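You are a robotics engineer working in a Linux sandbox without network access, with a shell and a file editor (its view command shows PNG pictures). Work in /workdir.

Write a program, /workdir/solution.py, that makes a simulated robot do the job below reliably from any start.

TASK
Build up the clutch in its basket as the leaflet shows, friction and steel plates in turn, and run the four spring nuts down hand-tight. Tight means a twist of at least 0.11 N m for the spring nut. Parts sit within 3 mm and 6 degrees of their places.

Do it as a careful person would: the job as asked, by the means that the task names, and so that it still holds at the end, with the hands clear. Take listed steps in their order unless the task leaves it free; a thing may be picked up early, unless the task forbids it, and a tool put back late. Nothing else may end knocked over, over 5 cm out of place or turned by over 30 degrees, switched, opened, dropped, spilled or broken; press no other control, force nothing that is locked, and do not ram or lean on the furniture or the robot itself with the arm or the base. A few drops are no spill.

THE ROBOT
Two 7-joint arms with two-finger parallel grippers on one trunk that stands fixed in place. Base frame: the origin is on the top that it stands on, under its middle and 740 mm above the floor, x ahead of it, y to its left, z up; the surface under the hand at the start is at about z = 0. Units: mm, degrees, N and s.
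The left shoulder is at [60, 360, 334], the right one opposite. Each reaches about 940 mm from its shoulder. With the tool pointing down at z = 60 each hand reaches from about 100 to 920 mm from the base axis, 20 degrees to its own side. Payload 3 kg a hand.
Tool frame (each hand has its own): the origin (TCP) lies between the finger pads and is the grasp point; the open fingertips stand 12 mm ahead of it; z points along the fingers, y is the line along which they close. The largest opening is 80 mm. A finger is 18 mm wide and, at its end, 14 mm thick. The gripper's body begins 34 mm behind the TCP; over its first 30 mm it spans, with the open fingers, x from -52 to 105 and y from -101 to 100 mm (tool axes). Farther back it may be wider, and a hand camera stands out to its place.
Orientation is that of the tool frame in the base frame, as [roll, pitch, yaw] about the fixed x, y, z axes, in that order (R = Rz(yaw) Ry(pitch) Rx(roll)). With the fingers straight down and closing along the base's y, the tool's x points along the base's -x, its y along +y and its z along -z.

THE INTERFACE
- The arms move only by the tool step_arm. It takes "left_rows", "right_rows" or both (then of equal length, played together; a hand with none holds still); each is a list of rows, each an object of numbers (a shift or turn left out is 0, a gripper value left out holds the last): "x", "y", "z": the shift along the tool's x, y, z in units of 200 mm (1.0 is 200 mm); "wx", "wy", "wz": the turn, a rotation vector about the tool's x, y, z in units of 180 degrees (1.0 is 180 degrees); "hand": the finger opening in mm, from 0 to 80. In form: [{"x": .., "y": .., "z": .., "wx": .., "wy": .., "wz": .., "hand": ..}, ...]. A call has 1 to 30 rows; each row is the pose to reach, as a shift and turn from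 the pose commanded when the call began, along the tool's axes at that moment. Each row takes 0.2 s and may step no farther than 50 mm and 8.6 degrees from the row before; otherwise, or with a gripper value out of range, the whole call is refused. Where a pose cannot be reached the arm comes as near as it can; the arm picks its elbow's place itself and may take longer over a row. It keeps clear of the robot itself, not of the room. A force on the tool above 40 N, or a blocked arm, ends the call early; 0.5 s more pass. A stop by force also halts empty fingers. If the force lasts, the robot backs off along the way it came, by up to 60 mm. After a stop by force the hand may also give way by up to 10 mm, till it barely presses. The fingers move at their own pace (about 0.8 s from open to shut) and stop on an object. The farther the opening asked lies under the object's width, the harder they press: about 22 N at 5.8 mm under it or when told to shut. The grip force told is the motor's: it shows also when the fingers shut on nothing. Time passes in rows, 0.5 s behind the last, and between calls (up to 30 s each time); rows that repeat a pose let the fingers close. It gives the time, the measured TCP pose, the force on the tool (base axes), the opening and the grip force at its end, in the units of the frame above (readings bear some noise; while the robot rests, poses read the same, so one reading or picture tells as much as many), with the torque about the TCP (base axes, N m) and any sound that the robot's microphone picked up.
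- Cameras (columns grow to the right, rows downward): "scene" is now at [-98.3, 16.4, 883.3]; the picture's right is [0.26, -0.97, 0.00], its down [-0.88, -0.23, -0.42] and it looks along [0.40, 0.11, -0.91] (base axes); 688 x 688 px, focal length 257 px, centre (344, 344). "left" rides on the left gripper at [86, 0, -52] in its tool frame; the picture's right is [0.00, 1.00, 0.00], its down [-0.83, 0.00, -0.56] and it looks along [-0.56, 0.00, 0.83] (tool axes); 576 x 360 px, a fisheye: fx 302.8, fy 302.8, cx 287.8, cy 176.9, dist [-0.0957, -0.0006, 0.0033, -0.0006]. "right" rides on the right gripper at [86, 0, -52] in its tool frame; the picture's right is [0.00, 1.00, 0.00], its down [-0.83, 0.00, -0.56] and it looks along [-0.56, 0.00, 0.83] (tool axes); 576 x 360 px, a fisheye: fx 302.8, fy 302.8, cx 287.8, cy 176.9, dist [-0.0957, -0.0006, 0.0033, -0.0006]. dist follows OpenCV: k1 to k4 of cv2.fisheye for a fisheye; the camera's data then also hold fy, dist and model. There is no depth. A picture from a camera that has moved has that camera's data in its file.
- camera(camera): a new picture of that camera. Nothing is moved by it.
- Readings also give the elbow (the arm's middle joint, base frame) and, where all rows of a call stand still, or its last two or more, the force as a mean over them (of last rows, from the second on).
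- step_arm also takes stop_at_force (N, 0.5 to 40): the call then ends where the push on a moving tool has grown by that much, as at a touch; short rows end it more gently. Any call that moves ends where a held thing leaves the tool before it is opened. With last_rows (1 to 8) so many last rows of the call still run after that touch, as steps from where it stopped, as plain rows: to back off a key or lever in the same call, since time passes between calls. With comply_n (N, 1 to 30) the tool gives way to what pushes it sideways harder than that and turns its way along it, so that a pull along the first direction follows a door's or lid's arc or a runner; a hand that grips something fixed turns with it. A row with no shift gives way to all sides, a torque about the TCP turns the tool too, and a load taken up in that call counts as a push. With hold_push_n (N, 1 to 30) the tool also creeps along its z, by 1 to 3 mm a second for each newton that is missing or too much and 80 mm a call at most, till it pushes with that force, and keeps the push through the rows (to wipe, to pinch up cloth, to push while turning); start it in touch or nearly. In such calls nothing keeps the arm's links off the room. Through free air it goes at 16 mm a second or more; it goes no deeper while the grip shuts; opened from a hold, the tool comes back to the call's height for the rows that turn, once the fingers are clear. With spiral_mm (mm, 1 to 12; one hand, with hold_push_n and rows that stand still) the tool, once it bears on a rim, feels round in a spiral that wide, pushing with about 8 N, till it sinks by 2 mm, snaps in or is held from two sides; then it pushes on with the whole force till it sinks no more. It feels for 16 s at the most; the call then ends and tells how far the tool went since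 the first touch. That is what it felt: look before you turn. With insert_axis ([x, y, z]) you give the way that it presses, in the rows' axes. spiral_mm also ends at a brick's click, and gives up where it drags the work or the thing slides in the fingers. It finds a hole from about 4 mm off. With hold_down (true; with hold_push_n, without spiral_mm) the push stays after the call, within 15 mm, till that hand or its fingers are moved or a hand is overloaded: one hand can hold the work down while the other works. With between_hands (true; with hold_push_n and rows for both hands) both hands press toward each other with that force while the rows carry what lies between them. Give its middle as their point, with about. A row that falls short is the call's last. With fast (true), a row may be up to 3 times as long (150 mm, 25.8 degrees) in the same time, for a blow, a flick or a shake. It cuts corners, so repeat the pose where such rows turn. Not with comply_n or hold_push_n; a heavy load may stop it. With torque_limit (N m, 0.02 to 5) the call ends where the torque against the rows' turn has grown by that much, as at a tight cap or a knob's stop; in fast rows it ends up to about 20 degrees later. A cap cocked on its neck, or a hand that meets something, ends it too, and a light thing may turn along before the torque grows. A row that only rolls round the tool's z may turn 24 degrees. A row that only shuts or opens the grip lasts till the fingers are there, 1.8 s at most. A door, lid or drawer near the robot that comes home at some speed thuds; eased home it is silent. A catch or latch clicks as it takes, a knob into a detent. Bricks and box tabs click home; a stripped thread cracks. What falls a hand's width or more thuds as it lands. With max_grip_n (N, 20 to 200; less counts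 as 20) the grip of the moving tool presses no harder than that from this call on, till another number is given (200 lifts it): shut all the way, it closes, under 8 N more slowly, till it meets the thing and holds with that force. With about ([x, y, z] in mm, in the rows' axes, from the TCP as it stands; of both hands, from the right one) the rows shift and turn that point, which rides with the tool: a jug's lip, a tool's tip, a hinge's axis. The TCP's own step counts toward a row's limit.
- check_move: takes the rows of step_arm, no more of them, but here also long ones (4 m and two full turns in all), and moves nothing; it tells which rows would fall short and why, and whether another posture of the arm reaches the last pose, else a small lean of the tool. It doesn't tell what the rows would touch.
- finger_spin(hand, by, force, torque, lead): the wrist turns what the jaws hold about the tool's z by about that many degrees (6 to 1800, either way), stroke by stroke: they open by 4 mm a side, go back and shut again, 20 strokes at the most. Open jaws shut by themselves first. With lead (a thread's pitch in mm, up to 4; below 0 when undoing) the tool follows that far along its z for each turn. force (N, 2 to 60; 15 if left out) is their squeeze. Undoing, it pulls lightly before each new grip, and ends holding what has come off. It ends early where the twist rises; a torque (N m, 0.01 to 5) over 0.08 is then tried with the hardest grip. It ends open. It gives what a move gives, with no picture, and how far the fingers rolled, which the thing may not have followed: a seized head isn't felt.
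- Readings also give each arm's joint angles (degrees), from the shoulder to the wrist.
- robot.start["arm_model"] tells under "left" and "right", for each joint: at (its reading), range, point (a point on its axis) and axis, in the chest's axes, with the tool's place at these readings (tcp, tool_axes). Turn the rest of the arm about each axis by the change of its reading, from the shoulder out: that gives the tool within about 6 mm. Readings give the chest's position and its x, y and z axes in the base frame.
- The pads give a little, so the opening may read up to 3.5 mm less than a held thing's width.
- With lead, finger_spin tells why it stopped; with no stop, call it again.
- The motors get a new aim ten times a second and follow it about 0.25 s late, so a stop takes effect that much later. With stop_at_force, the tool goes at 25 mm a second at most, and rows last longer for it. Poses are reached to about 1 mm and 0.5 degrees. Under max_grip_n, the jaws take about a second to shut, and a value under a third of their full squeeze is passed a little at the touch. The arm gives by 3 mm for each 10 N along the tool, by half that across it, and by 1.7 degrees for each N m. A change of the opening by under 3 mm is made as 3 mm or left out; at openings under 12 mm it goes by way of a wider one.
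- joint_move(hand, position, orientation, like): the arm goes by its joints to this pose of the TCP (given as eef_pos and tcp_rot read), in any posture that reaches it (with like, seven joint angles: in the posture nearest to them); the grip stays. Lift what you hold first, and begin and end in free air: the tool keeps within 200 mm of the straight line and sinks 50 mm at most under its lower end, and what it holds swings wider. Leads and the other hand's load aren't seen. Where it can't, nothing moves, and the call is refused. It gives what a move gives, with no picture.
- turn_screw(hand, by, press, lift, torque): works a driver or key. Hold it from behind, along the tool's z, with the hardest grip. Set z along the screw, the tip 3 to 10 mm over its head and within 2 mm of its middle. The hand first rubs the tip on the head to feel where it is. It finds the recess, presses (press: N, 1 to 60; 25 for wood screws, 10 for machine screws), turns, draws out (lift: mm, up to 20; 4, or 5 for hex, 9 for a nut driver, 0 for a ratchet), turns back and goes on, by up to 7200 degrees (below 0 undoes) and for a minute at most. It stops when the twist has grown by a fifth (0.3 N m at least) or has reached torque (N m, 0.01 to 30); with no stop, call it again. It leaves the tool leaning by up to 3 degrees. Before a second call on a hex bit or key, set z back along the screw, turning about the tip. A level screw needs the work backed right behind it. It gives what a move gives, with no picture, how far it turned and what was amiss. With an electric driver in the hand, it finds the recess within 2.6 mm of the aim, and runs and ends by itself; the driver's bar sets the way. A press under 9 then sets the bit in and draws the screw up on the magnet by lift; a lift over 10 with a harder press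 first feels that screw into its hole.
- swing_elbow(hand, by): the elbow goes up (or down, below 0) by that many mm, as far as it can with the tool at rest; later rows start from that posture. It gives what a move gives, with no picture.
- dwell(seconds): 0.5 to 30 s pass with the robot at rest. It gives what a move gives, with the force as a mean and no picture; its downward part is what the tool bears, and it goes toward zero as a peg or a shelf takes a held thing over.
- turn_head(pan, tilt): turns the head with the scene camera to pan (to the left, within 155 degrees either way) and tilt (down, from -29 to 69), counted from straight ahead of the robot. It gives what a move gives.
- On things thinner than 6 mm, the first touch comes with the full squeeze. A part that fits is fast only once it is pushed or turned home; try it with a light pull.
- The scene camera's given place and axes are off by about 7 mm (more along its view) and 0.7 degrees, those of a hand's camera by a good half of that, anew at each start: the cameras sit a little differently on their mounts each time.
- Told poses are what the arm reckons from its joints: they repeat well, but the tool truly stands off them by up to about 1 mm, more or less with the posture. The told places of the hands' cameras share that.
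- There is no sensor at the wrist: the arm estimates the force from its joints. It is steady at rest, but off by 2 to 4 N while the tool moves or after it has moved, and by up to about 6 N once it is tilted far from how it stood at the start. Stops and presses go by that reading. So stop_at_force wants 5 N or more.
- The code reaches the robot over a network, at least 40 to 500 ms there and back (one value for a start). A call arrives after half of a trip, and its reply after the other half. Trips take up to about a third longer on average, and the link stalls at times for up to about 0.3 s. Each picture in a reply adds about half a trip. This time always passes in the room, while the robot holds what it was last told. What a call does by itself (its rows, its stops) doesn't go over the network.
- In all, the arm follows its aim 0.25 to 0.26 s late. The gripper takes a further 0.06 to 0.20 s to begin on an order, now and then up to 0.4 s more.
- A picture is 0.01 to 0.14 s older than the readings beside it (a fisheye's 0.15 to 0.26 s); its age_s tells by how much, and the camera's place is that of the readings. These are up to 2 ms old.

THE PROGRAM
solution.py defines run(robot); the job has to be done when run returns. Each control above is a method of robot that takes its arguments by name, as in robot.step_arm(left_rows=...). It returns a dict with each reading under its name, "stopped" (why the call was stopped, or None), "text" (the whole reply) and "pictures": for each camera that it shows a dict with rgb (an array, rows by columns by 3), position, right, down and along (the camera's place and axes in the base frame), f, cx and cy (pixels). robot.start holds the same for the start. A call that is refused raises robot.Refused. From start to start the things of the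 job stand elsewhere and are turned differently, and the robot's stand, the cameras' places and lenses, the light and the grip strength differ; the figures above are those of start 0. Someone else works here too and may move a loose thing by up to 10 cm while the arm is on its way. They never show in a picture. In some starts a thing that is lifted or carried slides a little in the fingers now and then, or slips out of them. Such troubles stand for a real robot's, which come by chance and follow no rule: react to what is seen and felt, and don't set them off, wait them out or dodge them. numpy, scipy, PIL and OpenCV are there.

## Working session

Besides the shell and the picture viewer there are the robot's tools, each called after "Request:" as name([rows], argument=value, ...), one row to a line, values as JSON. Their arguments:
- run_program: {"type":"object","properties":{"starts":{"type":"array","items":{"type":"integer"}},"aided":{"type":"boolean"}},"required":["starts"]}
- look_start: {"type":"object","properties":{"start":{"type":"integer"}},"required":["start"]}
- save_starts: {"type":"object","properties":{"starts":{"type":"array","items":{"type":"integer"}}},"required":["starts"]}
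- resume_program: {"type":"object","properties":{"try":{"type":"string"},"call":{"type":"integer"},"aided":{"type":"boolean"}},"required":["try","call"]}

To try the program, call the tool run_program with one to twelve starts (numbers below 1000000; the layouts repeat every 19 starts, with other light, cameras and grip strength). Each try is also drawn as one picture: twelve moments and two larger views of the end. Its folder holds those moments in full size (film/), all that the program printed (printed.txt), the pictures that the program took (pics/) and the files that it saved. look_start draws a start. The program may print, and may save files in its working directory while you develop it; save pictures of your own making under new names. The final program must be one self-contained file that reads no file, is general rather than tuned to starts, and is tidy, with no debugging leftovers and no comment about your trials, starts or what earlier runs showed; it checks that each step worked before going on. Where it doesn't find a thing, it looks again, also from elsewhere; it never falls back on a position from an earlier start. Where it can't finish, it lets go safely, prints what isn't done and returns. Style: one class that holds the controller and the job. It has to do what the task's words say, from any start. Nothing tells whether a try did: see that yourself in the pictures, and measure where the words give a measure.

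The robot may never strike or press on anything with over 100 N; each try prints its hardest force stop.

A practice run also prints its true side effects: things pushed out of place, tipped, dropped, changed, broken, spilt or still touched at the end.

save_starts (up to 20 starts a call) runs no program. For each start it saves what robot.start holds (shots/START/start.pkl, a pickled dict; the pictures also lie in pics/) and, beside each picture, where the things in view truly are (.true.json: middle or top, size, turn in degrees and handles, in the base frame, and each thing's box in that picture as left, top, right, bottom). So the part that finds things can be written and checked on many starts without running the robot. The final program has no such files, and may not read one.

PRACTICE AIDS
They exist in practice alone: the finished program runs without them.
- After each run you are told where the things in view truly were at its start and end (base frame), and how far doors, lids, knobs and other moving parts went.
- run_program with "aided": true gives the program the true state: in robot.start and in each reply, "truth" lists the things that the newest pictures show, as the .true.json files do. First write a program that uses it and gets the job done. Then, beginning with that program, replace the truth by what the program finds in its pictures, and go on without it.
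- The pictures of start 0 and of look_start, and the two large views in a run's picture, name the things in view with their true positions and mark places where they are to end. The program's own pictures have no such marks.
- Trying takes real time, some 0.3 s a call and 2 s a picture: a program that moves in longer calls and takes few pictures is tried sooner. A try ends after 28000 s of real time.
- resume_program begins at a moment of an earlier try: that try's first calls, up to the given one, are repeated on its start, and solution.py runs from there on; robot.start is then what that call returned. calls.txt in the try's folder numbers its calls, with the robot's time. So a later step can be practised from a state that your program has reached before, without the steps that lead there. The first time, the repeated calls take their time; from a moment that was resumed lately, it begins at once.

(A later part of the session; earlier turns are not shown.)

```bash
cd /workdir; cat src/d_room.py
```

```text
# ---------------------------------------------------------------- the hand, the board and the leaflet's steps

def block(x0, x1, y0, y1, z0, z1, spacing):
    """Points on the faces of a box."""
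    sides = [np.linspace(a, b, int((b - a) / spacing) + 2) for a, b in ((x0, x1), (y0, y1), (z0, z1))]
    grid = np.stack(np.meshgrid(*sides), -1)
    shell = np.ones(grid.shape[:3], bool)
    shell[1:-1, 1:-1, 1:-1] = False
    return grid[shell]


def hand_points(opening):
    finger = FINGER + [0, opening / 2, 0]
    return np.vstack([PALM, finger, finger * [1, -1, 1]])


def paint(heights, outline, top):
    """Raises a height map (1 mm cells) to top within the convex hull of some points."""
    hull = cv2.convexHull(np.int32(np.rint(outline[:, 1::-1] - MAP_CORNER[::-1])))
    column, row, width, height = cv2.boundingRect(np.clip(hull, 0, np.array(heights.shape[::-1], np.int32) - 1))
    inside = cv2.fillConvexPoly(np.zeros((height, width), np.uint8), np.int32(hull - [column, row]), 1)
    window = heights[row:row + height, column:column + width]
    np.maximum(window, inside * np.float32(top), out=window)


def cells(points):
    return tuple(np.moveaxis(np.clip(np.rint(points[..., :2] - MAP_CORNER), 0, MAP_SIZE - 1).astype(int), -1, 0))


def height_at(heights, points):
    return heights[cells(points)]


def rests(part, heights, middle, reach):
    """For each lean of a part, the places within reach of a point in which it could rest so on a height map."""
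    (turns, spacing), span, count = leans(part), int(part.radius + part.height / 2) // 2 + 1, int(reach) // 2
    steps = 2.0 * np.arange(-count - span, count + span + 1)
    grid = np.stack(np.meshgrid(middle[0] + steps, middle[1] + steps, indexing='ij'), -1)
    floor, grid = height_at(heights, grid), grid[span:-span, span:-span]
    levels = np.zeros((len(turns), *grid.shape[:2]), np.float32)
    for level, turn in zip(levels, turns):
        body, under = carry(turn, part.faces[::3]), np.full((2 * span + 1,) * 2, np.inf, np.float32)
        np.minimum.at(under, tuple(np.rint(body[:, :2] / 2).astype(int).T + span), body[:, 2])
        for i, j in np.argwhere(under < np.inf):
            np.maximum(level, floor[i:i + len(grid), j:j + len(grid)] - under[i, j], out=level)
    axes = np.array([turn[:3, 2] for turn in turns])
    for level, turn in zip(levels, turns):
        # At rest, no small change of its lean lets the part sink.
        stable = level < levels[axes @ turn[:3, 2] > np.cos(np.radians(1.5 * spacing))].min(0) + 0.4
        stable &= np.linalg.norm(grid - middle[:2], axis=-1) < reach
        if stable.any():
            yield turn, np.c_[grid[stable], level[stable]]


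def room(heights, placed, points):
    """How far the points of a placed body could sink before they touch the height map."""
    points = carry(placed, points)
    return np.min(points[:, 2] - height_at(heights, points))


def room_behind(heights, hand, points):
    """The least room that a hand has on its way back from a pose."""
    rises = (0, 15, 32, LOOK_HEIGHT) if lean(hand) < 175 else (0,)
    return min(room(heights, backed(hand, rise), points) for rise in rises)


def widened(heights, margin):
    return cv2.dilate(heights, cv2.getStructuringElement(cv2.MORPH_ELLIPSE if margin < 6 else 0, (2 * margin + 1,) * 2))


def circle(x, y, radius):
    angles = np.linspace(0, 2 * np.pi, 32, endpoint=False)
    return np.c_[x + radius * np.cos(angles), y + radius * np.sin(angles), 0 * angles]


TIP, ARM_GIVE = 12.0, 0.33
CAMERA = pose(86, 0, -51.6) @ pose(ry=-34.22) @ pose(rz=90)
FINGER_PROFILE = [(-1, 13), (14, 13), (-1, -8), (36, -34), (8, -34)]
FINGER = np.vstack([block(-9, 9, 0, 13.5, -5, TIP, 2.5), block(-11, 11, 8, 30, -34, -20, 4),
                    *[block(-9, 9, 2, 14.5 + 0.7 * back, -5 - back, -5 - back, 3) for back in range(0, 15, 2)]])
PALM = np.vstack([block(-30, 30, -102, 102, -100, -32, 7), block(-52, -30, -22, 22, -85, -44, 7),
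                  block(30, 105, -24, 24, -90, -50, 7), block(-55, 55, -55, 55, -270, -100, 14)])
# Points of the hand, and how far the robot keeps them from the middle of either arm's foot.
KEEP_OFF = [((0, 75, -67), 137), ((0, -75, -67), 137), ((77, 0, -65), 134), ((0, 0, -160), 160), ((0, 0, -32), 142)]
FOOT_HEIGHT = 86.0
MAP_CORNER, MAP_SIZE = np.array([-150, -750]), np.array([950, 1550])

# The work board as seen from the basket's axis: boxes (x0, x1, y0, y1, top) and posts (x, y, radius, top).
BOARD, RACK, TRUNK = 9.0, 16.0, 900.0
RACKS = [(178, y) for y in (-320, -160, 0, 160, 320)]
BOXES = ([(-81, 260, -420, 420, BOARD), (245, 261, -420, 420, 20)]
         + [(x - 60, x + 60, y + side - 3, y + side + 3, RACK) for x, y in RACKS for side in (-27, 27)]
         + [(43, 73, y - 2, y + 2, RACK) for y in (-139, -111)]
         + [(272 + rise * 0.38, 500, -250, 270, rise + 10) for rise in range(0, 280, 10)])
POSTS = [(13, y, 4.5, 17.2) for y in (-215, -270, -325, -380)] + [(73, -330, 11.5, 17.2)]
SMALL_PLACES = [(x, y, BOARD) for x in (95, 150) for y in range(-360, 361, 40)]
LARGE_PLACES = [(x, y, RACK) for x, y in RACKS] + [(35, y, BOARD) for y in range(-340, 341, 20)]

# How each part is held from above: height of the fingertips over its foot, how much higher they may go, the
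# width gripped, the opening on the way there (a smaller one grips from inside) and the hand's turn against the basket.
GRIPS = {kind: Record(tips=tips, slack=slack, width=width, opening=opening, turn=turn)
         for kind, tips, slack, width, opening, turn in [
             ('washer', -1.5, 2.2, 38, 52, 0), ('hub', 28, 0, 62.7, 78, 45), ('pressure plate', 6, 4, 26.4, 42, 0),
             ('friction plate', -3.5, 4.2, 57, 42, 0), ('steel plate', -3.5, 4.2, 51.7, 37, 0),
             ('spring', 14.5, 3, 17.3, 31, 45), ('lifter', 0.8, 0.5, 70, 80, 45), ('nut', 7.5, 2.5, 16, 29, 45),
             ('bearing', 2.5, 2, 26, 39, 0), ('pin', 9.2, 2, 16, 29, 0)]}

# The leaflet's steps: the part, the part that locates it and its place on that, and three heights: of its foot when
# seated, of what the foot has to clear on the way in, and of what the fingertips would come down on.
STUDS = [circle(0, 0, POST_CIRCLE)[i, :2] for i in (4, 20, 12, 28)]
STEPS = [Record(kind=kind, on=on, place=place, foot=low, entry=entry, ledge=ledge)
         for kind, on, place, low, entry, ledge in [
             ('washer', 'basket', (0, 0), 43.2, 61, 42.6), ('hub', 'basket', (0, 0), 46.2, 71, 62),
             ('friction plate', 'basket', (0, 0), 49.6, 73, 62), ('steel plate', 'hub', (0, 0), 52.7, 73, 62),
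             ('friction plate', 'basket', (0, 0), 54.5, 73, 62), ('steel plate', 'hub', (0, 0), 57.5, 73, 62),
             ('friction plate', 'basket', (0, 0), 59.3, 73, 62), ('pressure plate', 'hub', (0, 0), 62.3, 105, 66),
             *[('spring', 'hub', stud, 66.1, 105, 78) for stud in STUDS], ('lifter', 'hub', (0, 0), 90.2, 105, 66),
             *[('nut', 'hub', stud, 94.6, 105, 99.6) for stud in STUDS],
             ('bearing', 'lifter', (0, 0), 94.6, 105, 99.6), ('pin', 'bearing', (0, 0), 95.8, 105, 103.5)]]
RINGS = 'friction plate', 'steel plate'
LIFTER_WAIST = 33.0
NUT_TORQUE, THREAD_PITCH, THREAD_LENGTH = 0.12, 1.0, 7.0
PITCHES = [0, 18, 30, 40, 47, 52, 57, -10, -20, -28, -33]
LOOK_HEIGHT, ARRIVAL = 50.0, 116.0
HOLD_SPREAD, SEEK_SPREAD = (0.4, 0.3, 0.3, 0.5, 0.5, 0.7), (2, 2, 2, 4, 4, 4)

# Where a hand looks from: distance and bearing from its arm's base, height, the hand's turn and its pitch.
LOOKOUTS = {'right': [(330, 25, 170, 0, 40), (330, 72, 170, 0, 40), (560, 62, 190, 0, 34), (470, 35, 180, 0, 34)],
            'left': [(330, 30, 190, 0, 50), (310, -18, 190, 0, 48), (420, -12, 180, 0, 30)]}
MORE_LOOKOUTS = {'right': [(310, 50, 120, 0, 30), (400, 10, 150, 0, 20), (420, 50, 140, 0, 25), (340, 45, 190, 0, 55),
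                           (340, 66, 190, 0, 50), (420, 20, 190, -70, 40), (400, 45, 190, 80, 40),
                           (600, 50, 200, 0, 10)],
                 'left': [(400, 20, 190, 0, 45), (380, 5, 190, 80, 40), (480, -45, 190, -70, 40), (460, 18, 190, 0, 10),
                          (340, -45, 190, 0, 45)]}
PARKS = {'right': (400, -13, 350, 13, 0), 'left': (416, 35, 400, 35, 0)}
MIRROR = {'right': 1, 'left': -1}
```

```bash
cd /workdir; cat src/e_job.py
```

```text
class ClutchJob:
    """The controller of both arms and the job: find each part, fetch it, fit it and check that it sits."""

    def __init__(self, robot):
        self.robot, self.state = robot, robot.start
        self.aim = {hand: self.told(hand) for hand in PARKS}
        self.base = {hand: np.add(robot.start['arm_model'][hand]['point'][0], robot.start['chest position'])
                     for hand in PARKS}
        self.mount = {hand: np.eye(4) for hand in PARKS}
        self.parked = set()
        self.site = None
        self.floor = np.zeros(MAP_SIZE, np.float32)
        self.seen_site = {}
        self.loose = []
        self.last_seen = {}
        self.misses = []
        self.fitted = []
        self.load = None

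    # ------------------------------------------------------------ moving

    def told(self, hand):
        T = pose(*self.state[f'{hand}_eef_pos'])
        T[:3, :3] = Rotation.from_euler('xyz', self.state[f'{hand}_tcp_rot'], degrees=True).as_matrix()
        return T

    def width(self, hand):
        return self.state[f'{hand}_grip_width']

    def obey(self, hand, reply):
        """Takes over the reply to a call in which the robot chose the hand's way itself."""
        self.state = reply
        self.aim[hand] = self.told(hand)

    def rows(self, hand, path, opening=None):
        extra = {} if opening is None else {'hand': float(np.clip(opening, 0, 80))}
        changes = [numbers(inverse(self.aim[hand]) @ T) / np.repeat([200, 180], 3) for T in path]
        return {f'{hand}_rows': [dict(zip(('x', 'y', 'z', 'wx', 'wy', 'wz'), c.tolist()), **extra) for c in changes]}

    def move(self, hand, *goals, pace=40.0, opening=None, rest=0, **options):
        """Goes straight from goal to goal, pace mm a row; tells whether the hand got through."""
        path = line([self.aim[hand], *goals], pace)
        path += path[-1:] * rest
        self.parked.discard(hand)
        for rows in (path[i:i + 30] for i in range(0, len(path), 30)):
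            self.state = self.robot.step_arm(**self.rows(hand, rows, opening), **options)
            told, passed = self.told(hand), [self.aim[hand], *rows]
            lag = numbers(inverse(rows[-1]) @ told)
            if self.state['stopped']:
                self.aim[hand] = min(line(passed, 0.2), key=lambda T: np.linalg.norm(T[:3, 3] - told[:3, 3]))
                return False
            if np.abs(lag).max() > 2.5 and any('out of reach' in key for key in self.state):
                self.aim[hand] = told
                return False
            # Rows count from the pose last commanded, which is never told: the readings keep its estimate true.
            whole, last = (np.linalg.norm(T[:3, 3] - rows[-1][:3, 3]) for T in (passed[0], passed[-2]))
            settled = whole > 3 and last < 13
            self.aim[hand] = rows[-1] @ pose(*lag * 0.5 * settled)
        return True

    def press(self, hand, goals, force, **options):
        """Goes through the poses while the hand pushes along its fingers; the arm gives, so its aim ends deeper."""
        rows = self.rows(hand, line([self.aim[hand], *goals], 10))
        self.obey(hand, self.robot.step_arm(**rows, hold_push_n=force, **options))
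        self.aim[hand] = self.aim[hand] @ pose(z=ARM_GIVE * force)

    def rise(self, hand, by, **options):
        return self.move(hand, nudged(self.aim[hand], 0, 0, by), **options)

    def set_fingers(self, hand, opening):
        self.move(hand, self.aim[hand], opening=opening)

    def around(self, hand, T):
        """A pose as distance and bearing from the arm's base, height, the wrist's turn from that bearing, and pitch."""
        x, y = T[:2, 3] - self.base[hand][:2]
        bearing, fingers = np.degrees(np.arctan2(y, x)), (pose(rz=-heading(T)) @ T)[:3, 2]
        return np.array([np.hypot(x, y), bearing, T[2, 3], wrap(MIRROR[hand] * (heading(T) - bearing) - 45) + 45,
                         np.degrees(np.arctan2(-fingers[0], -fingers[2]))])

    def from_around(self, hand, distance, bearing, z, turn, pitch):
        x, y = self.base[hand][:2] + distance * pose(rz=bearing)[:2, 0]
        return tool(x, y, z, bearing + MIRROR[hand] * turn, pitch)

    def arc(self, hand, first, last, pace):
        """Poses from one to the other that swing round the arm's base and keep the wrist within its range."""
        a, b = self.around(hand, first), self.around(hand, last)
        if first is self.aim[hand]:
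            wound = -self.state[f'{hand}_joint angles'][6]
            a[3] = wound + wrap(a[3] - wound)
        change = np.abs(b - a)
        length = np.linalg.norm([change[0], np.radians(change[1]) * max(a[0], b[0]), change[2]])
        count = int(max(length, 5 * np.hypot((b - a) @ [0, 1, 0, MIRROR[hand], 0], change[4])) / pace) + 1
        return [self.from_around(hand, *p) for p in np.linspace(a, b, count + 1)[1:-1]] + [last]

    def travel(self, hand, goal, opening=None):
        """Goes up, over to above the goal and down to it, no higher than the things on the way demand."""
        heights = self.heights()
        heights = widened(heights * (heights < TRUNK), 12)
        body = np.vstack([hand_points(w) for w in (self.width(hand), opening or self.width(hand))])
        if self.load is not None:
            body = np.vstack([body, carry(self.load.held, PARTS[self.load.kind].points)])
        path = [self.aim[hand], *self.arc(hand, self.aim[hand], goal, 32)]
        need = np.array([np.clip(12 - room(heights, T, body), 0, 200) for T in path])
        index = np.arange(len(path))
        need = np.maximum(need, np.maximum(need[np.maximum(index - 1, 0)], need[np.minimum(index + 1, index[-1])]))
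        lifts = np.max(need - 14 * abs(index[:, None] - index), axis=1)
        path = [nudged(T, 0, 0, lift) for T, lift in zip(path, lifts)]
        if lifts[0] > 10 and not self.move(hand, path[0], pace=25 if self.load is None else 12):
            return False
        return self.move(hand, *path[1:], path[-1], goal, opening=opening, rest=1)

    def can_reach(self, hand, goals, opening):
        """Whether the arm can go through these poses, if need be after taking up a fresh posture."""
        self.make_way(hand)
        if np.abs(self.state[f'{hand}_joint angles'])[[2, 4]].max() > 55:
            self.park(hand)
        path = [T for first, last in zip([self.aim[hand], *goals], goals) for T in self.arc(hand, first, last, 200)]
        try:
            if 'every row is in reach' in self.robot.check_move(**self.rows(hand, path[-30:], opening))['text']:
                return True
        except self.robot.Refused:
            pass
        if hand in self.parked:
            return False
        self.park(hand)
        return self.can_reach(hand, goals, opening)

    def park(self, hand):
        """Takes the hand out of the way and gives the arm its plain posture, with the elbow up."""
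        if hand in self.parked:
            return
        home, (_, bearing, _, turn, _) = self.from_around(hand, *PARKS[hand]), PARKS[hand]
        if not self.travel(hand, home):
            self.rise(hand, max(230 - self.aim[hand][2, 3], 0), pace=20)
        if self.aim[hand][2, 3] > 150:
            angles = Rotation.from_matrix(home[:3, :3]).as_euler('xyz', degrees=True).tolist()
            with suppress(self.robot.Refused):
                self.obey(hand, self.robot.joint_move(hand=hand, position=home[:3, 3].tolist(), orientation=angles,
                                                      like=[MIRROR[hand] * bearing, -25, 0, 140, 0, 65, -turn]))
        self.parked.add(hand)

    def make_way(self, hand):
        self.park('left' if hand == 'right' else 'right')

    # ------------------------------------------------------------ what is where

    def set_site(self, basket):
        """Fixes the frame of the basket's axis at table height, and with it the map of the board."""
        self.site = pose(*basket[:2, 3], rz=wrap(heading(basket), 90))
        self.seen_site = dict.fromkeys(PARKS, self.site)
        self.fitted = [Record(kind='basket', pose=pose(z=PARTS['basket'].height / 2))]
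        self.floor[:] = 0
        for x0, x1, y0, y1, top in BOXES:
            paint(self.floor, carry(self.site, block(x0, x1, y0, y1, 0, 0, 1000)), top)
        for x, y, radius, top in POSTS:
            paint(self.floor, carry(self.site, circle(x, y, radius)), top)
        paint(self.floor, carry(self.site, block(-70, 70, -70, 70, 0, 0, 1000)), 26)
        paint(self.floor, carry(self.site, circle(0, 0, 69)), 42)
        paint(self.floor, circle(0, 0, 52), TRUNK)
        paint(self.floor, block(-150, 800, -750, -468, 0, 0, 2000), 140)

    def to_do(self):
        return STEPS[len(self.fitted[1:]):]

    def solids(self):
        return [(PARTS[thing.kind], self.site @ thing.pose) for thing in self.fitted]

    def heights(self, *ignore):
        """The height map of the board with all that stands on it."""
        heights = self.floor.copy()
        for part, T in self.solids():
            faces = carry(T, part.faces)
            np.maximum.at(heights, cells(faces), np.float32(faces[:, 2]))
        for thing in [t for t in self.loose if not any(t is other for other in ignore)]:
            points = carry(thing.pose, PARTS[thing.kind].points)
            for top in np.unique(np.ceil(points[:, 2])) if PARTS[thing.kind].radius > 30 else [points[:, 2].max()]:
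                paint(heights, points[points[:, 2] > top - 1] if PARTS[thing.kind].radius > 30 else points, top)
        return heights

    # ------------------------------------------------------------ seeing

    def look(self, hand):
        picture = self.robot.camera(camera=hand)['pictures'][hand]
        view = prepare(picture, CAMERA @ self.mount[hand], self.width(hand))
        view.eye, view.hand = inverse(view.told @ self.mount[hand]), hand
        return view

    def look_from(self, hand, lookout):
        self.make_way(hand)
        self.travel(hand, self.from_around(hand, *lookout), opening=80)
        return self.look(hand)

    def find_basket(self, views):
        part, found = PARTS['basket'], []
        for view in views:
            plane = ground(view, level=25)
            for (x, y, _), _ in list(zip(*seeds(plane, part, plane.known)))[:2]:
                guesses = [pose(x, y, part.height / 2, rz=yaw) for yaw in range(-20, 21, 5)]
                _, T = max((match(view, part, T, 24, (-12, -4, 4, 12), 2.6) for T in guesses), key=lambda m: m[0])
                share, T = refine(view, part, T, (5, 5, 5, 0.5, 0.5, 3), 5)
                found.append((share * np.mean(in_sight(view, carry(view.eye @ T, part.points))), T))
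        share, T = max(found, key=lambda f: f[0], default=(0, None))
        return T if share > 0.25 else None

    def calibrate(self, hand):
        """Finds how the camera sits on the hand, from pictures of the basket all round."""
        distance, bearing = self.around(hand, self.site)[:2]
        distance = max(distance, 350)
        for higher in (0, 25):
            views = [self.look_from(hand, (distance, bearing, z + higher, turn, pitch))
                     for z, turn, pitch in ((135, 0, 30), (130, -80, 0), (120, 45, 0), (145, 160, 0))]
            if self.solve_mount(hand, views):
                return views
        raise RuntimeError(f'the {hand} camera cannot be set up on the basket')

    def solve_mount(self, hand, views):
        part, basket = PARTS['basket'], self.site @ self.fitted[0].pose
        matrix, vector = [], []
        for view in views:
            view.eye = inverse(view.told)
            seen = refine(view, part, match(view, part, basket, 24, range(-16, 17, 4), 3)[1], (4, 4, 4, 1, 1, 2), 5)[1]
            matrix.append(np.c_[-view.told[:3, :3], np.eye(3)[:, :2]])
            vector.append(seen[:3, 3] - basket[:3, 3])
        first = np.linalg.lstsq(np.vstack(matrix), np.concatenate(vector), rcond=None)[0]
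        mount, basket = pose(*first[:3]), nudged(basket, *first[3:])

        def placed(x, i):
            """x: the changes of the mount (6), of the basket (4) and of each picture's own pose (6 each)."""
            camera = views[i].told @ pose(*x[10 + 6 * i:16 + 6 * i]) @ mount @ pose(*x[:6])
            return inverse(camera) @ nudged(basket, *x[6:9], 0, 0, x[9])

        spread = [3] * 3 + [0.5] * 3 + [2, 2, 0.5, 2] + ([0.35] * 3 + [0.1] * 3) * len(views)
        for reach in (7, 3):
            x, shares = fit([(view, part, partial(placed, i=i), ()) for i, view in enumerate(views)], spread, reach)
            mount, basket = mount @ pose(*x[:6]), nudged(basket, *x[6:9], 0, 0, x[9])
        if shares.min() < 0.3:
            return False
        self.mount[hand] = mount
        if hand == 'right':
            self.set_site(basket)
        return True

    def locate(self, view, kind, point, reach, votes=None):
        """The likeliest way in which a part of this kind lies on the line of sight to a point low down on it.

        One picture can mislead about a slim part: the votes of earlier ones for each of its ways count, too.
        """
        part, camera, tries = PARTS[kind], inverse(view.eye)[:3, 3], []
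        near = height_at(self.floor, np.vstack([circle(*point[:2], r) for r in np.arange(0, part.radius + 15, 3)]))
        for level in np.intersect1d(near, [0, BOARD, RACK][:2 + (part.radius > 15)]):
            for index, way in enumerate(ways(kind)):
                up = -foot(part, way)
                x, y, _ = camera + (point - camera) * (level + min(up, 12) - camera[2]) / (point[2] - camera[2])
                score, T = match(view, part, pose(x, y, level + up) @ way, reach)
                tries.append((score - 0.3 * self.misfit(part, T), index, T))
        count = 2 if part.radius > 15 else 4 if votes is None else len(ways(kind))
        shares, poses = np.zeros(len(ways(kind))), {}
        for _, index, T in sorted(tries, key=lambda t: -t[0])[:count]:
            share, T = refine(view, part, T, (2, 2, 0.3, 0.3, 0.3, 6))
            share -= 0.15 * self.misfit(part, T) + 0.05 * (lean(T) > 135)
            if share > shares[index]:
                shares[index], poses[index] = share, T
        if not poses:
            return Record(share=0)
        votes = shares + (0 if votes is None or part.radius > 15 else 0.6 * votes)
        best = max(poses, key=lambda index: votes[index])
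        return Record(kind=kind, pose=poses[best], share=shares[best], votes=votes, stray=False,
                      range=np.linalg.norm(poses[best][:3, 3] - camera))

    def misfit(self, part, T):
        """Whether the part would float over the board's map or be sunk into it."""
        points = carry(T, part.points)
        under = height_at(self.floor, points if part.radius > 15 else T[:3, 3] + circle(0, 0, 3)).max()
        sunk = height_at(self.floor, T[:3, 3] + 0.7 * (points - T[:3, 3])) > foot(part, T) + 3
        return under < foot(part, T) - 3 or np.mean(sunk) > 0.06

    def listed(self, kind):
        return [thing for thing in self.loose if thing.kind == kind]

    def missing(self, kind):
        return sum(step.kind == kind for step in self.to_do()) - len(self.listed(kind))

    def recheck(self, view, thing):
        """Finds a known thing anew in a picture, or else strikes it off the list."""
        part = PARTS[thing.kind]
        if thing.stray:
            share, T = refine(view, part, thing.pose, (0.7, 0.7, 0.7, 1, 1, 1), 3, self.solids())
            found = Record(share=share, pose=T)
        else:
            point = thing.pose[:3, 3] - [0, 0, max(part.height / 2 - 12, 0)]
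            found = self.locate(view, thing.kind, point, 6, thing.votes)
        if found.share > (0.16 if lean(thing.pose) > 45 or thing.stray else 0.24):
            vars(thing).update(vars(found))
        else:
            self.forget(thing)

    def notice(self, view, wanted=None):
        """Brings the list of loose things up to date with a picture."""
        camera = inverse(view.eye)[:3, 3]
        for thing in list(self.loose):
            distance = np.linalg.norm(thing.pose[:3, 3] - camera)
            if thing is wanted or distance < 0.75 * thing.range and self.clear_view(view, thing):
                self.recheck(view, thing)
        for large in (True, False):
            kinds = {s.kind for s in self.to_do() if (PARTS[s.kind].radius > 15) == large}
            if any(self.missing(kind) > 0 for kind in kinds):
                self.discover(view, [kind for kind in PARTS if kind in kinds], large)

    def discover(self, view, kinds, large):
        """Lists things of these kinds that a picture shows beside the known ones; a blot goes to its best match."""
        plane, offers = ground(view), []
        free = self.unexplained(view, plane.points, large)
        for kind in kinds:
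            for point, likeness in list(zip(*seeds(plane, PARTS[kind], free)))[:7]:
                if np.mean(plane.known[np.linalg.norm(plane.points - point, axis=-1) < PARTS[kind].radius + 3]) > 0.85:
                    found = self.locate(view, kind, point, 8)
                    if found.share > 0.25 and found.share + likeness > PARTS[kind].proof:
                        offers.append((found.share + likeness, found))
        for _, found in sorted(offers, key=lambda offer: -offer[0]):
            radius = PARTS[found.kind].radius
            close = [t for t in self.loose if apart(t.pose, found.pose) < max(radius, PARTS[t.kind].radius) + 4]
            if all(PARTS[t.kind].radius < radius - 10 for t in close):
                self.loose = [t for t in self.loose if not any(t is c for c in close)] + [found]
                found.votes *= 0
                self.recheck(view, found)

    def forget(self, thing):
        self.loose = [t for t in self.loose if t is not thing]

    def clear_view(self, view, thing):
        """Whether the thing, if it is still there, shows well in the picture."""
        others = [(PARTS[t.kind], view.eye @ t.pose) for t in self.loose if 0 < apart(t.pose, thing.pose) < 120]
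        others.append((PARTS['basket'], view.eye @ self.site @ self.fitted[0].pose))
        sight = thing.pose[:3, 3] - inverse(view.eye)[:3, 3]
        points = carry(view.eye @ thing.pose, PARTS[thing.kind].points)
        return -sight[2] > 0.55 * np.linalg.norm(sight) and np.mean(in_sight(view, points, others)) > 0.9

    def unexplained(self, view, points, large):
        """Which points lie in the work area and are not hidden by a known thing (with large: by a large one)."""
        taken = np.zeros_like(view.valid)
        things = [(PARTS[t.kind], t.pose) for t in self.loose if PARTS[t.kind].radius > 15 or not large]
        for part, T in things + self.solids():
            pixels = project(view, carry(view.eye @ T, part.points[::3]))
            pixels = pixels[np.abs(pixels - [view.cx, view.cy]).max(1) < 2 * view.f]
            if len(pixels):
                cv2.fillConvexPoly(taken, cv2.convexHull(np.int32(pixels)), 1)
        free = sample(taken, project(view, carry(view.eye, points)), cv2.INTER_NEAREST) == 0
        free &= (height_at(self.floor, points) < 22) & (points[..., 0] > 0) & (points[..., 1] < 660)
        for middle, radius in [(base[:2], 92) for base in self.base.values()] + [((0, 0), 75)]:
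            free &= np.linalg.norm(points[..., :2] - middle, axis=-1) > radius
        return free
```

```bash
cd /workdir; cat src/f_work.py
```

```text
    def survey(self):
        """Finds the basket, sets up both cameras on it and lists the loose parts."""
        views = [self.look_from('right', lookout) for lookout in LOOKOUTS['right']]
        basket = self.find_basket(views[::-1][:2])
        for lookout in MORE_LOOKOUTS['right']:
            if basket is None:
                basket = self.find_basket([self.look_from('right', lookout)])
        if basket is None:
            raise RuntimeError('the basket is not to be found')
        self.set_site(basket)
        views += self.calibrate('right')[:1]
        views += [self.look_from('left', lookout) for lookout in LOOKOUTS['left']] + self.calibrate('left')[:1]
        self.take_stock(views)

    def take_stock(self, views):
        """Lists the loose parts afresh; the tall ones have to be known before a hand goes low."""
        self.loose = []
        for view in views:
            view.eye = inverse(view.told @ self.mount[view.hand])
            self.notice(view)
        for kind in ('hub', 'pressure plate'):
            if self.missing(kind) > 0:
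                self.search(kind)

    def search(self, kind):
        """Looks round, beginning where one was seen last, until a loose part of this kind is known."""
        lookouts = [(hand, lookout) for hand in PARKS for lookout in LOOKOUTS[hand] + MORE_LOOKOUTS[hand]]
        near = self.last_seen.get(kind, self.site @ pose(y=250 if PARTS[kind].radius > 50 else -300))
        lookouts.sort(key=lambda at: apart(self.from_around(at[0], *at[1]) @ CAMERA, near)
                      + 150 * (at[0] in self.parked))
        if not self.listed(kind) and apart(near, self.site) < 80 + PARTS[kind].radius:
            self.find_stray(kind)
        for hand, lookout in lookouts:
            if not self.listed(kind):
                self.notice(self.look_from(hand, lookout))
        return self.listed(kind)

    def find_stray(self, kind, seat=None):
        """Looks for a part that has fallen on or against the assembly; lists it, unless it is right over the seat."""
        part, reach, (distance, bearing, *_) = PARTS[kind], 95 + 1.2 * PARTS[kind].radius, self.around('right', self.site)
        self.loose = [t for t in self.loose if t.kind != kind or apart(t.pose, self.site) > reach]
        if self.missing(kind) <= 0:
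            return False
        views = [self.look_from('right', (max(distance, 350), bearing, 185, turn, pitch))
                 for turn, pitch in ((0, 20), (-80, 0), (70, 0), (160, 0))]
        share, T = seek(views, kind, rests(part, self.heights(), self.site[:3, 3], reach), self.solids())
        if share < 0.25 or seat is not None and apart(T, seat) < 5 and lean(T) < 15:
            return False
        self.loose = [t for t in self.loose if apart(t.pose, T) > part.radius or t.pose[2, 3] < foot(part, T)]
        self.loose.append(Record(kind=kind, pose=T, range=0, stray=True))
        return True

    # ------------------------------------------------------------ planning

    def strain(self, hand, T, opening=20):
        """A rough cost of a pose for the arm; infinite where it is plainly out of reach."""
        fingers, turn = T[:3, 2], self.around(hand, T)[3]
        to_shoulder = self.base[hand] - T[:3, 3] + 207 * fingers
        aside = to_shoulder - (to_shoulder @ fingers) * fingers
        to_shoulder -= 88 * aside / np.linalg.norm(aside)
        stretch, level = np.linalg.norm(to_shoulder), np.hypot(*to_shoulder[:2])
        gap = min(np.linalg.norm(carry(T, point) - [*base[:2], FOOT_HEIGHT]) - distance
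                  for point, distance in KEEP_OFF + [((0, side * (opening / 2 + 15), -10), 136) for side in (-1, 1)]
                  for base in self.base.values())
        if not (215 < stretch < 700 and -105 < turn < 195 and gap > -6):
            return np.inf
        forearm = np.arctan2(to_shoulder[2], level) + np.arccos((stretch ** 2 + 47600) / (786 * stretch))
        wrist = 78 + np.degrees(np.arcsin(fingers[:2] @ to_shoulder[:2] / level) - forearm)
        if wrist < -10:
            return np.inf
        return (12 * ((turn - 35) / 120) ** 2 + 0.4 * max(260 - stretch, stretch - 640, 0) + max(18 - wrist, 0)
                + 1.5 * max(12 - gap, 0) + 12 * max(1 - gap, 0) + 14 * (hand == 'left'))

    def level(self, thing):
        """The pose that a thing's grasps are laid out on; the hand then leans with the thing."""
        return levelled(PARTS[thing.kind], thing.pose) if thing.stray else thing.pose

    def grasp(self, thing, heights, yaw, pitch, forth, aside):
        """One way to take a thing, or None where the hand has no room.

        forth, aside: how far the hand stands off the thing's middle, across the pads and along the way they shut.
        """
        part, grip, (x, y, z) = PARTS[thing.kind], GRIPS[thing.kind], thing.pose[:3, 3]
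        width, tips, slack, level = grip.width, grip.tips, grip.slack, self.level(thing)
        off = abs(wrap(yaw - facing(level), 90))
        askew = 0.4 * off * lying(level)
        if thing.kind == 'lifter' and off < 22:
            width, askew = LIFTER_WAIST, 9.0
        if lean(level) > 45 and abs(pose(rz=yaw)[:3, 1] @ level[:3, 2]) < 0.7:
            T, slack = tool(x, y, z, yaw, pitch) @ pose(z=-10.3), 2.0
        else:
            if lying(level):
                width, tips, slack = part.height, 3.0, 7.0
            corner = 8.6 * np.cos(np.radians(pitch)) + 9 * abs(np.sin(np.radians(pitch)))
            T = tool(x, y, foot(part, level) + tips + corner, yaw, pitch) @ pose(z=8.6 - TIP)
        T, slack = thing.pose @ inverse(level) @ T @ pose(x=forth), slack + 2.5 * thing.stray
        if lean(T) < 115:
            return None
        for margin in (1, 0.5):
            opening = width + askew + margin * (grip.opening - grip.width) + 2 * abs(aside)
            body = np.vstack([hand_points(width), hand_points(opening)[len(PALM):]])
            lift = max(0.5 - room_behind(heights[0], T @ pose(y=aside), body), 0)
            if lift <= slack:
                held, T = inverse(nudged(T, 0, 0, lift)) @ thing.pose, nudged(T @ pose(y=aside), 0, 0, lift)
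                tight = sum(room_behind(wider, T, body) < 0 for wider in heights[1:]) + 4 * (1 - margin)
                return Record(pose=T, held=held, yaw=yaw, pitch=pitch, offset=(forth, aside), body=body,
                              opening=min(opening, 80), width=width + askew / 2, play=3 + askew / 2,
                              cost=0.4 * abs(pitch) + 3 * lift + 12 * tight + 8 * askew + 5 * abs(forth) + 2 * abs(aside))
        return None

    def grasps(self, thing, heights):
        """The ways in which either hand may take a thing, the best first."""
        part, level, found = PARTS[thing.kind], self.level(thing), []
        if lying(level):
            yaws = facing(level) + np.add.outer(range(0, 360, 90), (0, -22, 22)).ravel()
        else:
            spacing = 45 if thing.kind == 'lifter' else part.period or 15
            yaws = facing(level) + GRIPS[thing.kind].turn + np.arange(0, 360, spacing)
        steepest = 60 if part.radius < 15 else 40 * (thing.kind not in RINGS)
        styles = [(pitch, 0, 0) for pitch in PITCHES if abs(pitch) <= steepest]
        if part.slim and min(self.around(hand, level)[0] for hand in PARKS) < 135:
            # Close to an arm's foot, one finger may have to rake the thing in.
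            styles += [(pitch, 0, aside) for pitch in PITCHES[4:7] for aside in (-18, 18)]
        if thing.stray and part.radius < 20:
            styles += [(0, forth, 0) for forth in (-7.5, -5, 5, 7.5)]
        for yaw, (pitch, *offset) in product(yaws, styles):
            take = self.grasp(thing, heights, yaw, pitch, *offset)
            for hand in PARKS if take else ():
                again = sum(miss.hand == hand and apart(miss.pose, take.pose) < 15 and abs(wrap(miss.yaw - yaw)) < 25
                            and abs(miss.pitch - pitch) < 12 for miss in self.misses)
                cost = take.cost + 40 * again + self.strain(hand, take.pose, take.opening)
                found.append(Record(**{**vars(take), 'cost': cost}, hand=hand, thing=thing))
        return sorted((take for take in found if take.cost < np.inf), key=lambda take: take.cost)

    def support(self, step):
        """The fitted part that locates a step's part."""
        return [thing for thing in self.fitted if thing.kind == step.on][-1]

    def seat(self, step, support):
        """A step's part in its place, given the pose of the part that locates it."""
        x, y, _ = carry(pose(*support[:2, 3], rz=heading(support)), [*step.place, 0])
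        return pose(x, y, step.foot + PARTS[step.kind].height / 2, rz=heading(support))

    def hand_at(self, step, support, held, yaw):
        """The hand's pose, turned near yaw, that sets the held part in its place."""
        part, seat = PARTS[step.kind], self.seat(step, support)
        twist = heading(tool(0, 0, 0, yaw) @ held) - heading(seat)
        return seat @ pose(rz=twist - (wrap(twist, part.period) if part.period else 0)) @ inverse(held)

    def way_in(self, step, take):
        """The hand's pose with the part in its place, for a part held upright from above."""
        if lean(take.held) < 174 or step.kind == 'nut' and take.hand == 'left':
            return None
        support = self.seen_site[take.hand] @ self.support(step).pose
        goals = [self.hand_at(step, support, take.held, heading(self.site) + GRIPS[step.kind].turn + yaw)
                 for yaw in range(0, 360, 90)]
        goal = min(goals, key=lambda T: self.strain(take.hand, T))
        return goal if self.strain(take.hand, goal) < np.inf else None

    def spare_places(self, thing):
        """The nearest free places from which the right hand could take a thing from above."""
        part, turn, found = PARTS[thing.kind], heading(self.site) + GRIPS[thing.kind].turn, []
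        for x, y, z in carry(self.site, SMALL_PLACES if part.radius < 40 else LARGE_PLACES):
            there, margin = pose(x, y, z), max(part.radius + 12, 34)
            if (min(self.strain('right', tool(x, y, z + 30, turn + yaw)) for yaw in range(0, 360, 90)) < 10
                    and height_at(self.floor, circle(x, y, max(part.radius + 2, 16))).max() < z + 1
                    and all(apart(t.pose, there) > (30 if t is thing else PARTS[t.kind].radius + margin)
                            for t in self.loose)):
                found.append(there)
        return sorted(found, key=lambda there: apart(there, thing.pose))[:6]

    def way_down(self, take, heights, places, stand):
        """The hand's pose that sets a part down at one of the places, standing or lying."""
        kind, part, best, least = take.thing.kind, PARTS[take.thing.kind], None, np.inf
        for pitch in PITCHES:
            tilt = lean(tool(0, 0, 0, 0, pitch) @ take.held)
            off = abs(tilt - 90) if not stand else min(tilt, 180 - tilt) if kind == 'spring' else tilt
            if off > (11 if part.radius < 10 else 5):
                continue
            for place, yaw in product(places, range(0, 360, 30 if part.radius < 30 else 15)):
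                P = tool(0, 0, 0, yaw, pitch) @ take.held
                T = tool(*place[:3, 3] - [*P[:2, 3], foot(part, P)], yaw, pitch)
                outward = P[:3, 2] @ pose(rz=self.around('right', T)[1])[:3, 0]
                cost = (self.strain(take.hand, T) + 0.3 * abs(pitch) + 2 * off + 0.04 * apart(T, take.pose)
                        + (0 if stand else 40 * (1 - (abs(outward) if kind == 'spring' else outward)))
                        + (abs(wrap(heading(P) - heading(self.site), part.period)) if part.period else 0))
                lift = max(1 - room_behind(heights, T, take.body), 0) if cost < least else np.inf
                if lift < 3 and cost + 8 * lift < least:
                    best, least = nudged(T, 0, 0, lift), cost + 8 * lift
        return best

    def maps(self, *ignore):
        heights = self.heights(*ignore)
        return [widened(heights, margin) for margin in (1, 3, 5)]

    def plan(self, things, step=None):
        """How to fit one of the things at once, else how to set it down better; None if none can be taken."""
        options = []
        for thing in things:
            heights, places = self.maps(thing), self.spare_places(thing)
            options += [(take, heights[2], places) for take in self.grasps(thing, heights)]
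        options.sort(key=lambda option: option[0].cost)
        for aim in ('fit', 'stand', 'lay')[step is None:]:
            refused = []
            for take, heights, places in options:
                if sum(other.thing is take.thing and other.hand == take.hand for other in refused) > 15:
                    continue
                goal = self.way_in(step, take) if aim == 'fit' else self.way_down(take, heights, places, aim == 'stand')
                if goal is not None:
                    above = backed(take.pose, LOOK_HEIGHT)
                    if self.can_reach(take.hand, [above, take.pose, above, nudged(goal, 0, 0, 50), goal], take.opening):
                        return Record(**vars(take), aim=aim, goal=goal)
                    refused.append(take)
        return None

    def plan_clearing(self, things):
        """How to take away the neighbour that is most in the way of the things."""
        def hindrance(other):
            gain = sum(len(self.grasps(t, self.maps(t, other))) - n for t, n in zip(things, counts) if t is not other)
            return gain - min(apart(t.pose, other.pose) for t in things if t is not other) / 200

        counts = [len(self.grasps(thing, self.maps(thing))) for thing in things]
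        others = [t for t in self.loose if any(0 < apart(t.pose, wanted.pose) < 140 for wanted in things)]
        return next(filter(None, (self.plan([other]) for other in sorted(others, key=hindrance, reverse=True))), None)

    # ------------------------------------------------------------ handling

    def lower(self, hand, *goals, pace=2, force=6):
        """Feels down to the last of the poses; tells how far above it the hand has come to rest."""
        self.move(hand, *goals, pace=pace, stop_at_force=force)
        return self.told(hand)[2, 3] - goals[-1][2, 3]

    def holding(self, hand, play=3):
        return abs(self.width(hand) - self.load.width) < play

    def let_go(self, hand, rise=LOOK_HEIGHT):
        self.set_fingers(hand, self.load.opening)
        self.load = None
        self.move(hand, backed(self.aim[hand], 12), backed(self.aim[hand], rise), pace=12, rest=1)

    def keeps_hold(self, hand):
        """Whether the load is still in the hand; if it has slipped out, looks for it below."""
        if self.load is not None and not self.holding(hand):
            self.last_seen[self.load.kind] = self.told(hand)
            self.load.opening = 80
            self.let_go(hand, max(150 - self.aim[hand][2, 3], 12))
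            self.notice(self.look(hand))
        return self.load is not None

    def bring(self, hand, goal):
< truncated lines 251-292 >
...      self.move(hand, backed(take.pose, LOOK_HEIGHT), pace=12, rest=1)
            return False
        self.set_fingers(hand, 0 if take.opening > take.width else take.width + 9)
        self.load = Record(kind=thing.kind, width=take.width, opening=take.opening, origin=take.pose, hand=hand)
        if not self.holding(hand, take.play):
            self.let_go(hand)
            return False
        self.load.width = self.width(hand)
        self.load.held = self.measure_hold(far, self.look(hand), PARTS[thing.kind], thing.pose)
        return True

    def measure_hold(self, far, near, part, seen):
        """The part's pose in the hand, from the pictures before and after gripping; the fingers have centred it."""
        hand = self.told(near.hand)
        held = inverse(hand) @ seen
        centring = pose(y=-held[1, 3])

        def before(x):
            return hand @ nudged(held, *x[:6])

        def after(x):
            return nudged(centring @ held, x[0] + x[6], x[7], x[2], x[3], x[4], x[5] + x[8])

        sights = [(far, part, lambda x: far.eye @ before(x), ()),
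                  (near, part, lambda x: near.eye @ hand @ after(x), ())]
        return after(fit(sights, (1.5, 1.5, 0.7, 0.4, 0.4, 1.5, 0.2 + 0.5 * (part.radius > 30), 0.5, 2))[0])

    def has_slid(self, view):
        """Whether the picture shows the load slid down or twisted in the fingers; if so, books its new hold."""
        part, hand = PARTS[self.load.kind], self.told(view.hand)
        tries = [match(view, part, nudged(hand @ self.load.held, rz=twist), 1.5, np.arange(-14, 1))
                 for twist in ((-6, -3, 0, 3, 6) if part.period else (0,))]
        share, T = refine(view, part, max(tries, key=lambda found: found[0])[1], (0.7, 0.7, 1.5, 2.5, 2.5, 2), 3.5)
        slid = share > refine(view, part, hand @ self.load.held, HOLD_SPREAD, 3.5)[0] + 0.08
        if slid:
            self.load.held = inverse(hand) @ T
        return slid

    def set_down(self, hand, goal):
        """Carries the load to a free place and leaves it there."""
        kind = self.load.kind
        if not self.bring(hand, backed(goal, 20)):
            return
        gap = self.lower(hand, nudged(goal, 0, 0, -0.5))
        if not self.keeps_hold(hand) or gap > 2 and not self.state['stopped']:
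            return
        thing = Record(kind=kind, pose=self.told(hand) @ self.load.held, range=0, stray=False)
        thing.votes = np.array([0.15 * (way[:3, 2] @ thing.pose[:3, 2] > 0.9) for way in ways(kind)])
        self.load.opening += 8 * (PARTS[kind].radius < 10)
        self.let_go(hand)
        self.last_seen[kind] = thing.pose
        self.loose.append(thing)
        self.notice(self.look(hand), thing)

    def sight_assembly(self, view, kind, placed, spread):
        """Fits one part and the assembly to a picture; updates the assembly, gives the part's share and pose."""
        site = self.seen_site[view.hand]
        guides = [thing for thing in self.fitted if any(thing.kind == step.on for step in STEPS)]
        solids = [(PARTS[t.kind], view.eye @ site @ t.pose, t) for t in self.fitted]
        solids.append((PARTS[kind], view.eye @ placed, None))

        def shifted(x):
            return nudged(site, *x[6:9], 0, 0, x[9])

        def moved(x, i):
            return nudged(guides[i].pose, *x[10 + 3 * i:12 + 3 * i], 0, 0, 0, x[12 + 3 * i])

        def sight(kind, thing, where):
            return view, PARTS[kind], lambda x: view.eye @ where(x), [(p, T) for p, T, t in solids if t is not thing]

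        sights = [sight(kind, None, lambda x: nudged(placed, *x[:6]))]
        sights += [sight(t.kind, t, lambda x, i=i: shifted(x) @ moved(x, i)) for i, t in enumerate(guides)]
        x, shares = fit(sights, [*spread, 1.5, 1.5, 0.4, 0.7] + [0.01] * 3 + [0.2, 0.2, 0.5] * (len(guides) - 1), 3.5)
        self.seen_site[view.hand] = shifted(x)
        for i, thing in enumerate(guides):
            thing.pose = moved(x, i)
        return Record(pose=nudged(placed, *x[:6]), share=shares[0])

    def insert(self, hand, step, goal):
        """Brings the load over its place, lines it up by eye and feels it in; tells whether it is down."""
        yaw, hover = heading(goal), step.entry + 4 - step.foot
        if not self.bring(hand, nudged(goal, 0, 0, ARRIVAL - step.foot)):
            return False
        for _ in range(3):
            self.move(hand, nudged(goal, 0, 0, hover), pace=5, stop_at_force=6, rest=1)
            if not self.keeps_hold(hand):
                return False
            view = self.look(hand)
            if self.has_slid(view) and step.kind == 'nut':
                break
            seen = self.sight_assembly(view, step.kind, self.told(hand) @ self.load.held, HOLD_SPREAD)
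            self.load.held = inverse(self.told(hand)) @ seen.pose
            goal = self.hand_at(step, self.seen_site[hand] @ self.support(step).pose, self.load.held, yaw)
            # Where the fingertips would come down on the assembly, they stop short and the part drops the rest.
            rest = max(step.ledge + TIP + 1.5 - goal[2, 3], THREAD_LENGTH * (step.kind == 'nut'), 0)
            push = 2.5 * (rest == 0 or step.kind == 'nut')
            bottom = nudged(goal, 0, 0, rest - push)
            gap = self.lower(hand, nudged(goal, 0, 0, hover - 1.5), bottom, force=8) - push
            if gap > 1.8 and self.holding(hand):
                gap = self.lower(hand, bottom, pace=1, force=13) - push
            if gap > 1.8 and self.holding(hand):
                self.press(hand, [self.aim[hand]] * 3, 8, spiral_mm=2.5)
                gap = self.told(hand)[2, 3] - goal[2, 3] - rest
            if gap <= 1.8:
                if gap < -0.8 and not push:
                    self.rise(hand, 1.3)
                return True
        self.move(hand, nudged(goal, 0, 0, ARRIVAL - step.foot), pace=8)
        return False

    def straddle(self, hand, goal):
        """Sets the open fingers straight round a nut again, from above if they have drifted off it."""
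        if apart(self.aim[hand], goal) > 4 or self.width(hand) < GRIPS['nut'].width:
            self.rise(hand, 20, pace=6)
            self.move(hand, nudged(goal, 0, 0, 20), opening=26, rest=3)
        self.lower(hand, goal)

    def tighten(self, hand, step):
        """Runs the nut down till it has resisted twice and pulls it up with the hardest grip; tells if it resisted."""
        hub = self.seen_site[hand] @ self.support(step).pose
        (x, y, _), z, stops = self.seat(step, hub)[:3, 3], step.ledge + TIP + 3.5, 0
        for _ in range(10):
            if stops < 2:
                self.obey(hand, self.robot.finger_spin(hand=hand, by=720, torque=NUT_TORQUE, lead=THREAD_PITCH))
                stops += 'twist' in (self.state['stopped'] or '')
                self.straddle(hand, tool(x, y, z, heading(self.aim[hand])))
        self.obey(hand, self.robot.finger_spin(hand=hand, by=150, force=60, torque=2 * NUT_TORQUE))
        self.straddle(hand, tool(x, y, z, heading(self.aim[hand])))
        if not stops:
            return False
        # For the last stroke one fingertip bears on the lifter's boss, which takes load off the nut.
        outward = np.degrees(np.arctan2(y - hub[1, 3], x - hub[0, 3]))
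        yaw = min(outward + 90, outward - 90, key=lambda yaw: self.strain(hand, tool(x, y, z, yaw)))
        first, last = tool(x, y, z - 2, yaw + 40), tool(x, y, z - 2, yaw - 40)
        if self.move(hand, *self.arc(hand, self.aim[hand], nudged(first, 0, 0, 2), 35), first, opening=25, rest=1):
            self.set_fingers(hand, 0)
            self.press(hand, [first] * 4 + [last], 18)
        return True

    def sits(self, view, step):
        """Whether the picture shows the step's part in its place; if so, books it as fitted."""
        seat = self.seat(step, self.seen_site[view.hand] @ self.support(step).pose)
        seen = self.sight_assembly(view, step.kind, seat, (0.8, 0.8, 1.5, 1.5, 1.5, 2))
        there, seat = inverse(self.seen_site[view.hand]) @ seen.pose, self.seat(step, self.support(step).pose)
        high, least = there[2, 3] - seat[2, 3], -1.1 if PARTS[step.kind].radius > 55 else -2
        if seen.share < 0.27 or apart(there, seat) > 2.5 or lean(there) > 4.5 or not least < high < 1.8:
            return False
        self.fitted.append(Record(kind=step.kind, pose=pose(*there[:2, 3], seat[2, 3], rz=heading(there))))
        return True

    def perched(self, view, step):
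        """The step's part, if the picture shows it caught above its place (a nut: anywhere on its stud)."""
        part, site, least = PARTS[step.kind], self.seen_site[view.hand], -2 if step.kind == 'nut' else 1.5
        seat = self.seat(step, site @ self.support(step).pose)
        heights = np.arange(least, step.entry + 4 - step.foot, 2)
        tries = sorted((match(view, part, seat @ way, 6, heights) for way in ways(step.kind) if lean(way) < 1),
                       key=lambda found: -found[0])
        others = [(PARTS[t.kind], site @ t.pose) for t in self.fitted]
        share, T = max((refine(view, part, T, (1.5, 1.5, 2, 5, 5, 4), 4, others) for _, T in tries[:3]),
                       key=lambda found: found[0])
        high, near = T[2, 3] - seat[2, 3], apart(T, seat) < 3 + part.radius / 8
        return Record(kind=step.kind, pose=T, high=high) if share > 0.3 and high > least and near else None

    def settle(self, hand, step, goal):
        """Lays the open fingertips on a caught plate and twists it to and fro till it drops."""
        top = nudged(goal, 0, 0, step.foot + PARTS[step.kind].height + TIP - goal[2, 3])
        self.move(hand, nudged(top, 0, 0, 30), opening=80, pace=10, rest=1)
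        self.lower(hand, top)
        for turn in (12, -24, 12):
            self.press(hand, [nudged(self.aim[hand], rz=turn)] * 4, 6)
        self.move(hand, nudged(top, 0, 0, 30), pace=8)

    def take_again(self, hand, step, goal, thing, view):
        """Grips a part that is caught above its place as it was held before, tilted with it."""
        part, grip = PARTS[step.kind], GRIPS[step.kind]
        level = pose(*thing.pose[:3, 3], rz=heading(thing.pose))
        twist = wrap(heading(level) + grip.turn - heading(goal), part.period) if part.period and grip.turn else 0
        height = level[2, 3] - part.height / 2 + grip.tips + grip.slack / 2 + TIP
        take = Record(pose=thing.pose @ inverse(level) @ tool(*level[:2, 3], height, heading(goal) + twist),
                      width=grip.width, play=3, opening=grip.opening)
        self.move(hand, nudged(take.pose, 0, 0, 20), opening=take.opening, pace=10, rest=1)
        return height - TIP > step.ledge and self.grip(hand, thing, take, view)

    def install(self, hand, step, goal):
        """Fits the load and makes sure of it; a part that is caught on the way in, or has slipped, is helped on."""
        on_thread = False
        for _ in range(4):
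            firm = step.kind != 'nut'
            if self.load is not None and (on_thread or self.insert(hand, step, goal)):
                firm = firm or self.tighten(hand, step)
                self.let_go(hand, max(135 - self.aim[hand][2, 3], 30))
            elif self.load is not None or self.find_stray(step.kind, goal):
                return
            self.make_way(hand)
            for height, turn in ((135, 0), (150, 35), (150, -35)):
                self.travel(hand, nudged(goal, 0, 0, max(height - goal[2, 3], 30), 0, 0, turn))
                view = self.look(hand)
                if firm and self.sits(view, step):
                    return
                self.notice(view)
                thing = self.perched(view, step)
                if thing is not None:
                    break
            else:
                self.find_stray(step.kind)
                return
            on_thread = step.kind == 'nut' and thing.high < THREAD_LENGTH + 1.5
            if not self.take_again(hand, step, goal, thing, view) and step.kind in RINGS:
                self.settle(hand, step, goal)

    # ------------------------------------------------------------ the job

    def work_on(self, step):
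        """One go at a step: fits its part, or at least brings that nearer."""
        things = self.search(step.kind)
        if not things:
            raise RuntimeError(f'no {step.kind} is to be found')
        plan = self.plan(things, step) or self.plan_clearing(things)
        if plan is None:
            raise RuntimeError(f'no {step.kind} can be taken')
        if not self.pick(plan):
            return
        if plan.aim == 'fit':
            self.install(plan.hand, step, plan.goal)
        else:
            self.set_down(plan.hand, plan.goal)
        self.put_back()

    def put_back(self):
        """Empties the hand: what it still holds goes back to where it came from, or else straight down."""
        if self.load is not None and self.keeps_hold(self.load.hand):
            with suppress(self.robot.Refused):
                self.set_down(self.load.hand, self.load.origin)
        if self.load is not None:
            hand, self.last_seen[self.load.kind] = self.load.hand, self.told(self.load.hand)
            self.lower(hand, nudged(self.aim[hand], 0, 0, TIP - self.aim[hand][2, 3]), pace=4)
            self.let_go(hand)

    def start_afresh(self, step):
        """After a setback: sees whether the step's part is at its place after all, and looks over the board again."""
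        grip, (x, y, _) = GRIPS[step.kind], self.seat(step, self.site @ self.support(step).pose)[:3, 3]
        goals = [tool(x, y, step.foot + grip.tips + TIP, heading(self.site) + grip.turn + yaw)
                 for yaw in range(0, 360, 90)]
        self.install('right', step, min(goals, key=partial(self.strain, 'right')))
        self.put_back()
        self.take_stock([self.look_from(hand, lookout) for hand in PARKS for lookout in LOOKOUTS[hand]])

    def build(self):
        """Works through the steps that are left."""
        while steps := self.to_do():
            for _ in range(16):
                self.work_on(steps[0])
                if len(self.to_do()) < len(steps):
                    break
            else:
                raise RuntimeError(f'the {steps[0].kind} could not be fitted')

    def run(self):
        surveyed = False
        for _ in range(4):
            try:
                if surveyed:
                    self.start_afresh(self.to_do()[0])
                else:
                    self.survey()
                surveyed = True
                self.build()
                break
            except (RuntimeError, self.robot.Refused) as trouble:
                print(f'Setback: {trouble}.')
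                self.put_back()
        for hand in PARKS:
            self.park(hand)
        if self.to_do():
            print('Not finished. Still to fit:', ', '.join(step.kind for step in self.to_do()))
        else:
            print('The clutch is built up and its nuts are tight.')


def run(robot):
    ClutchJob(robot).run()
```

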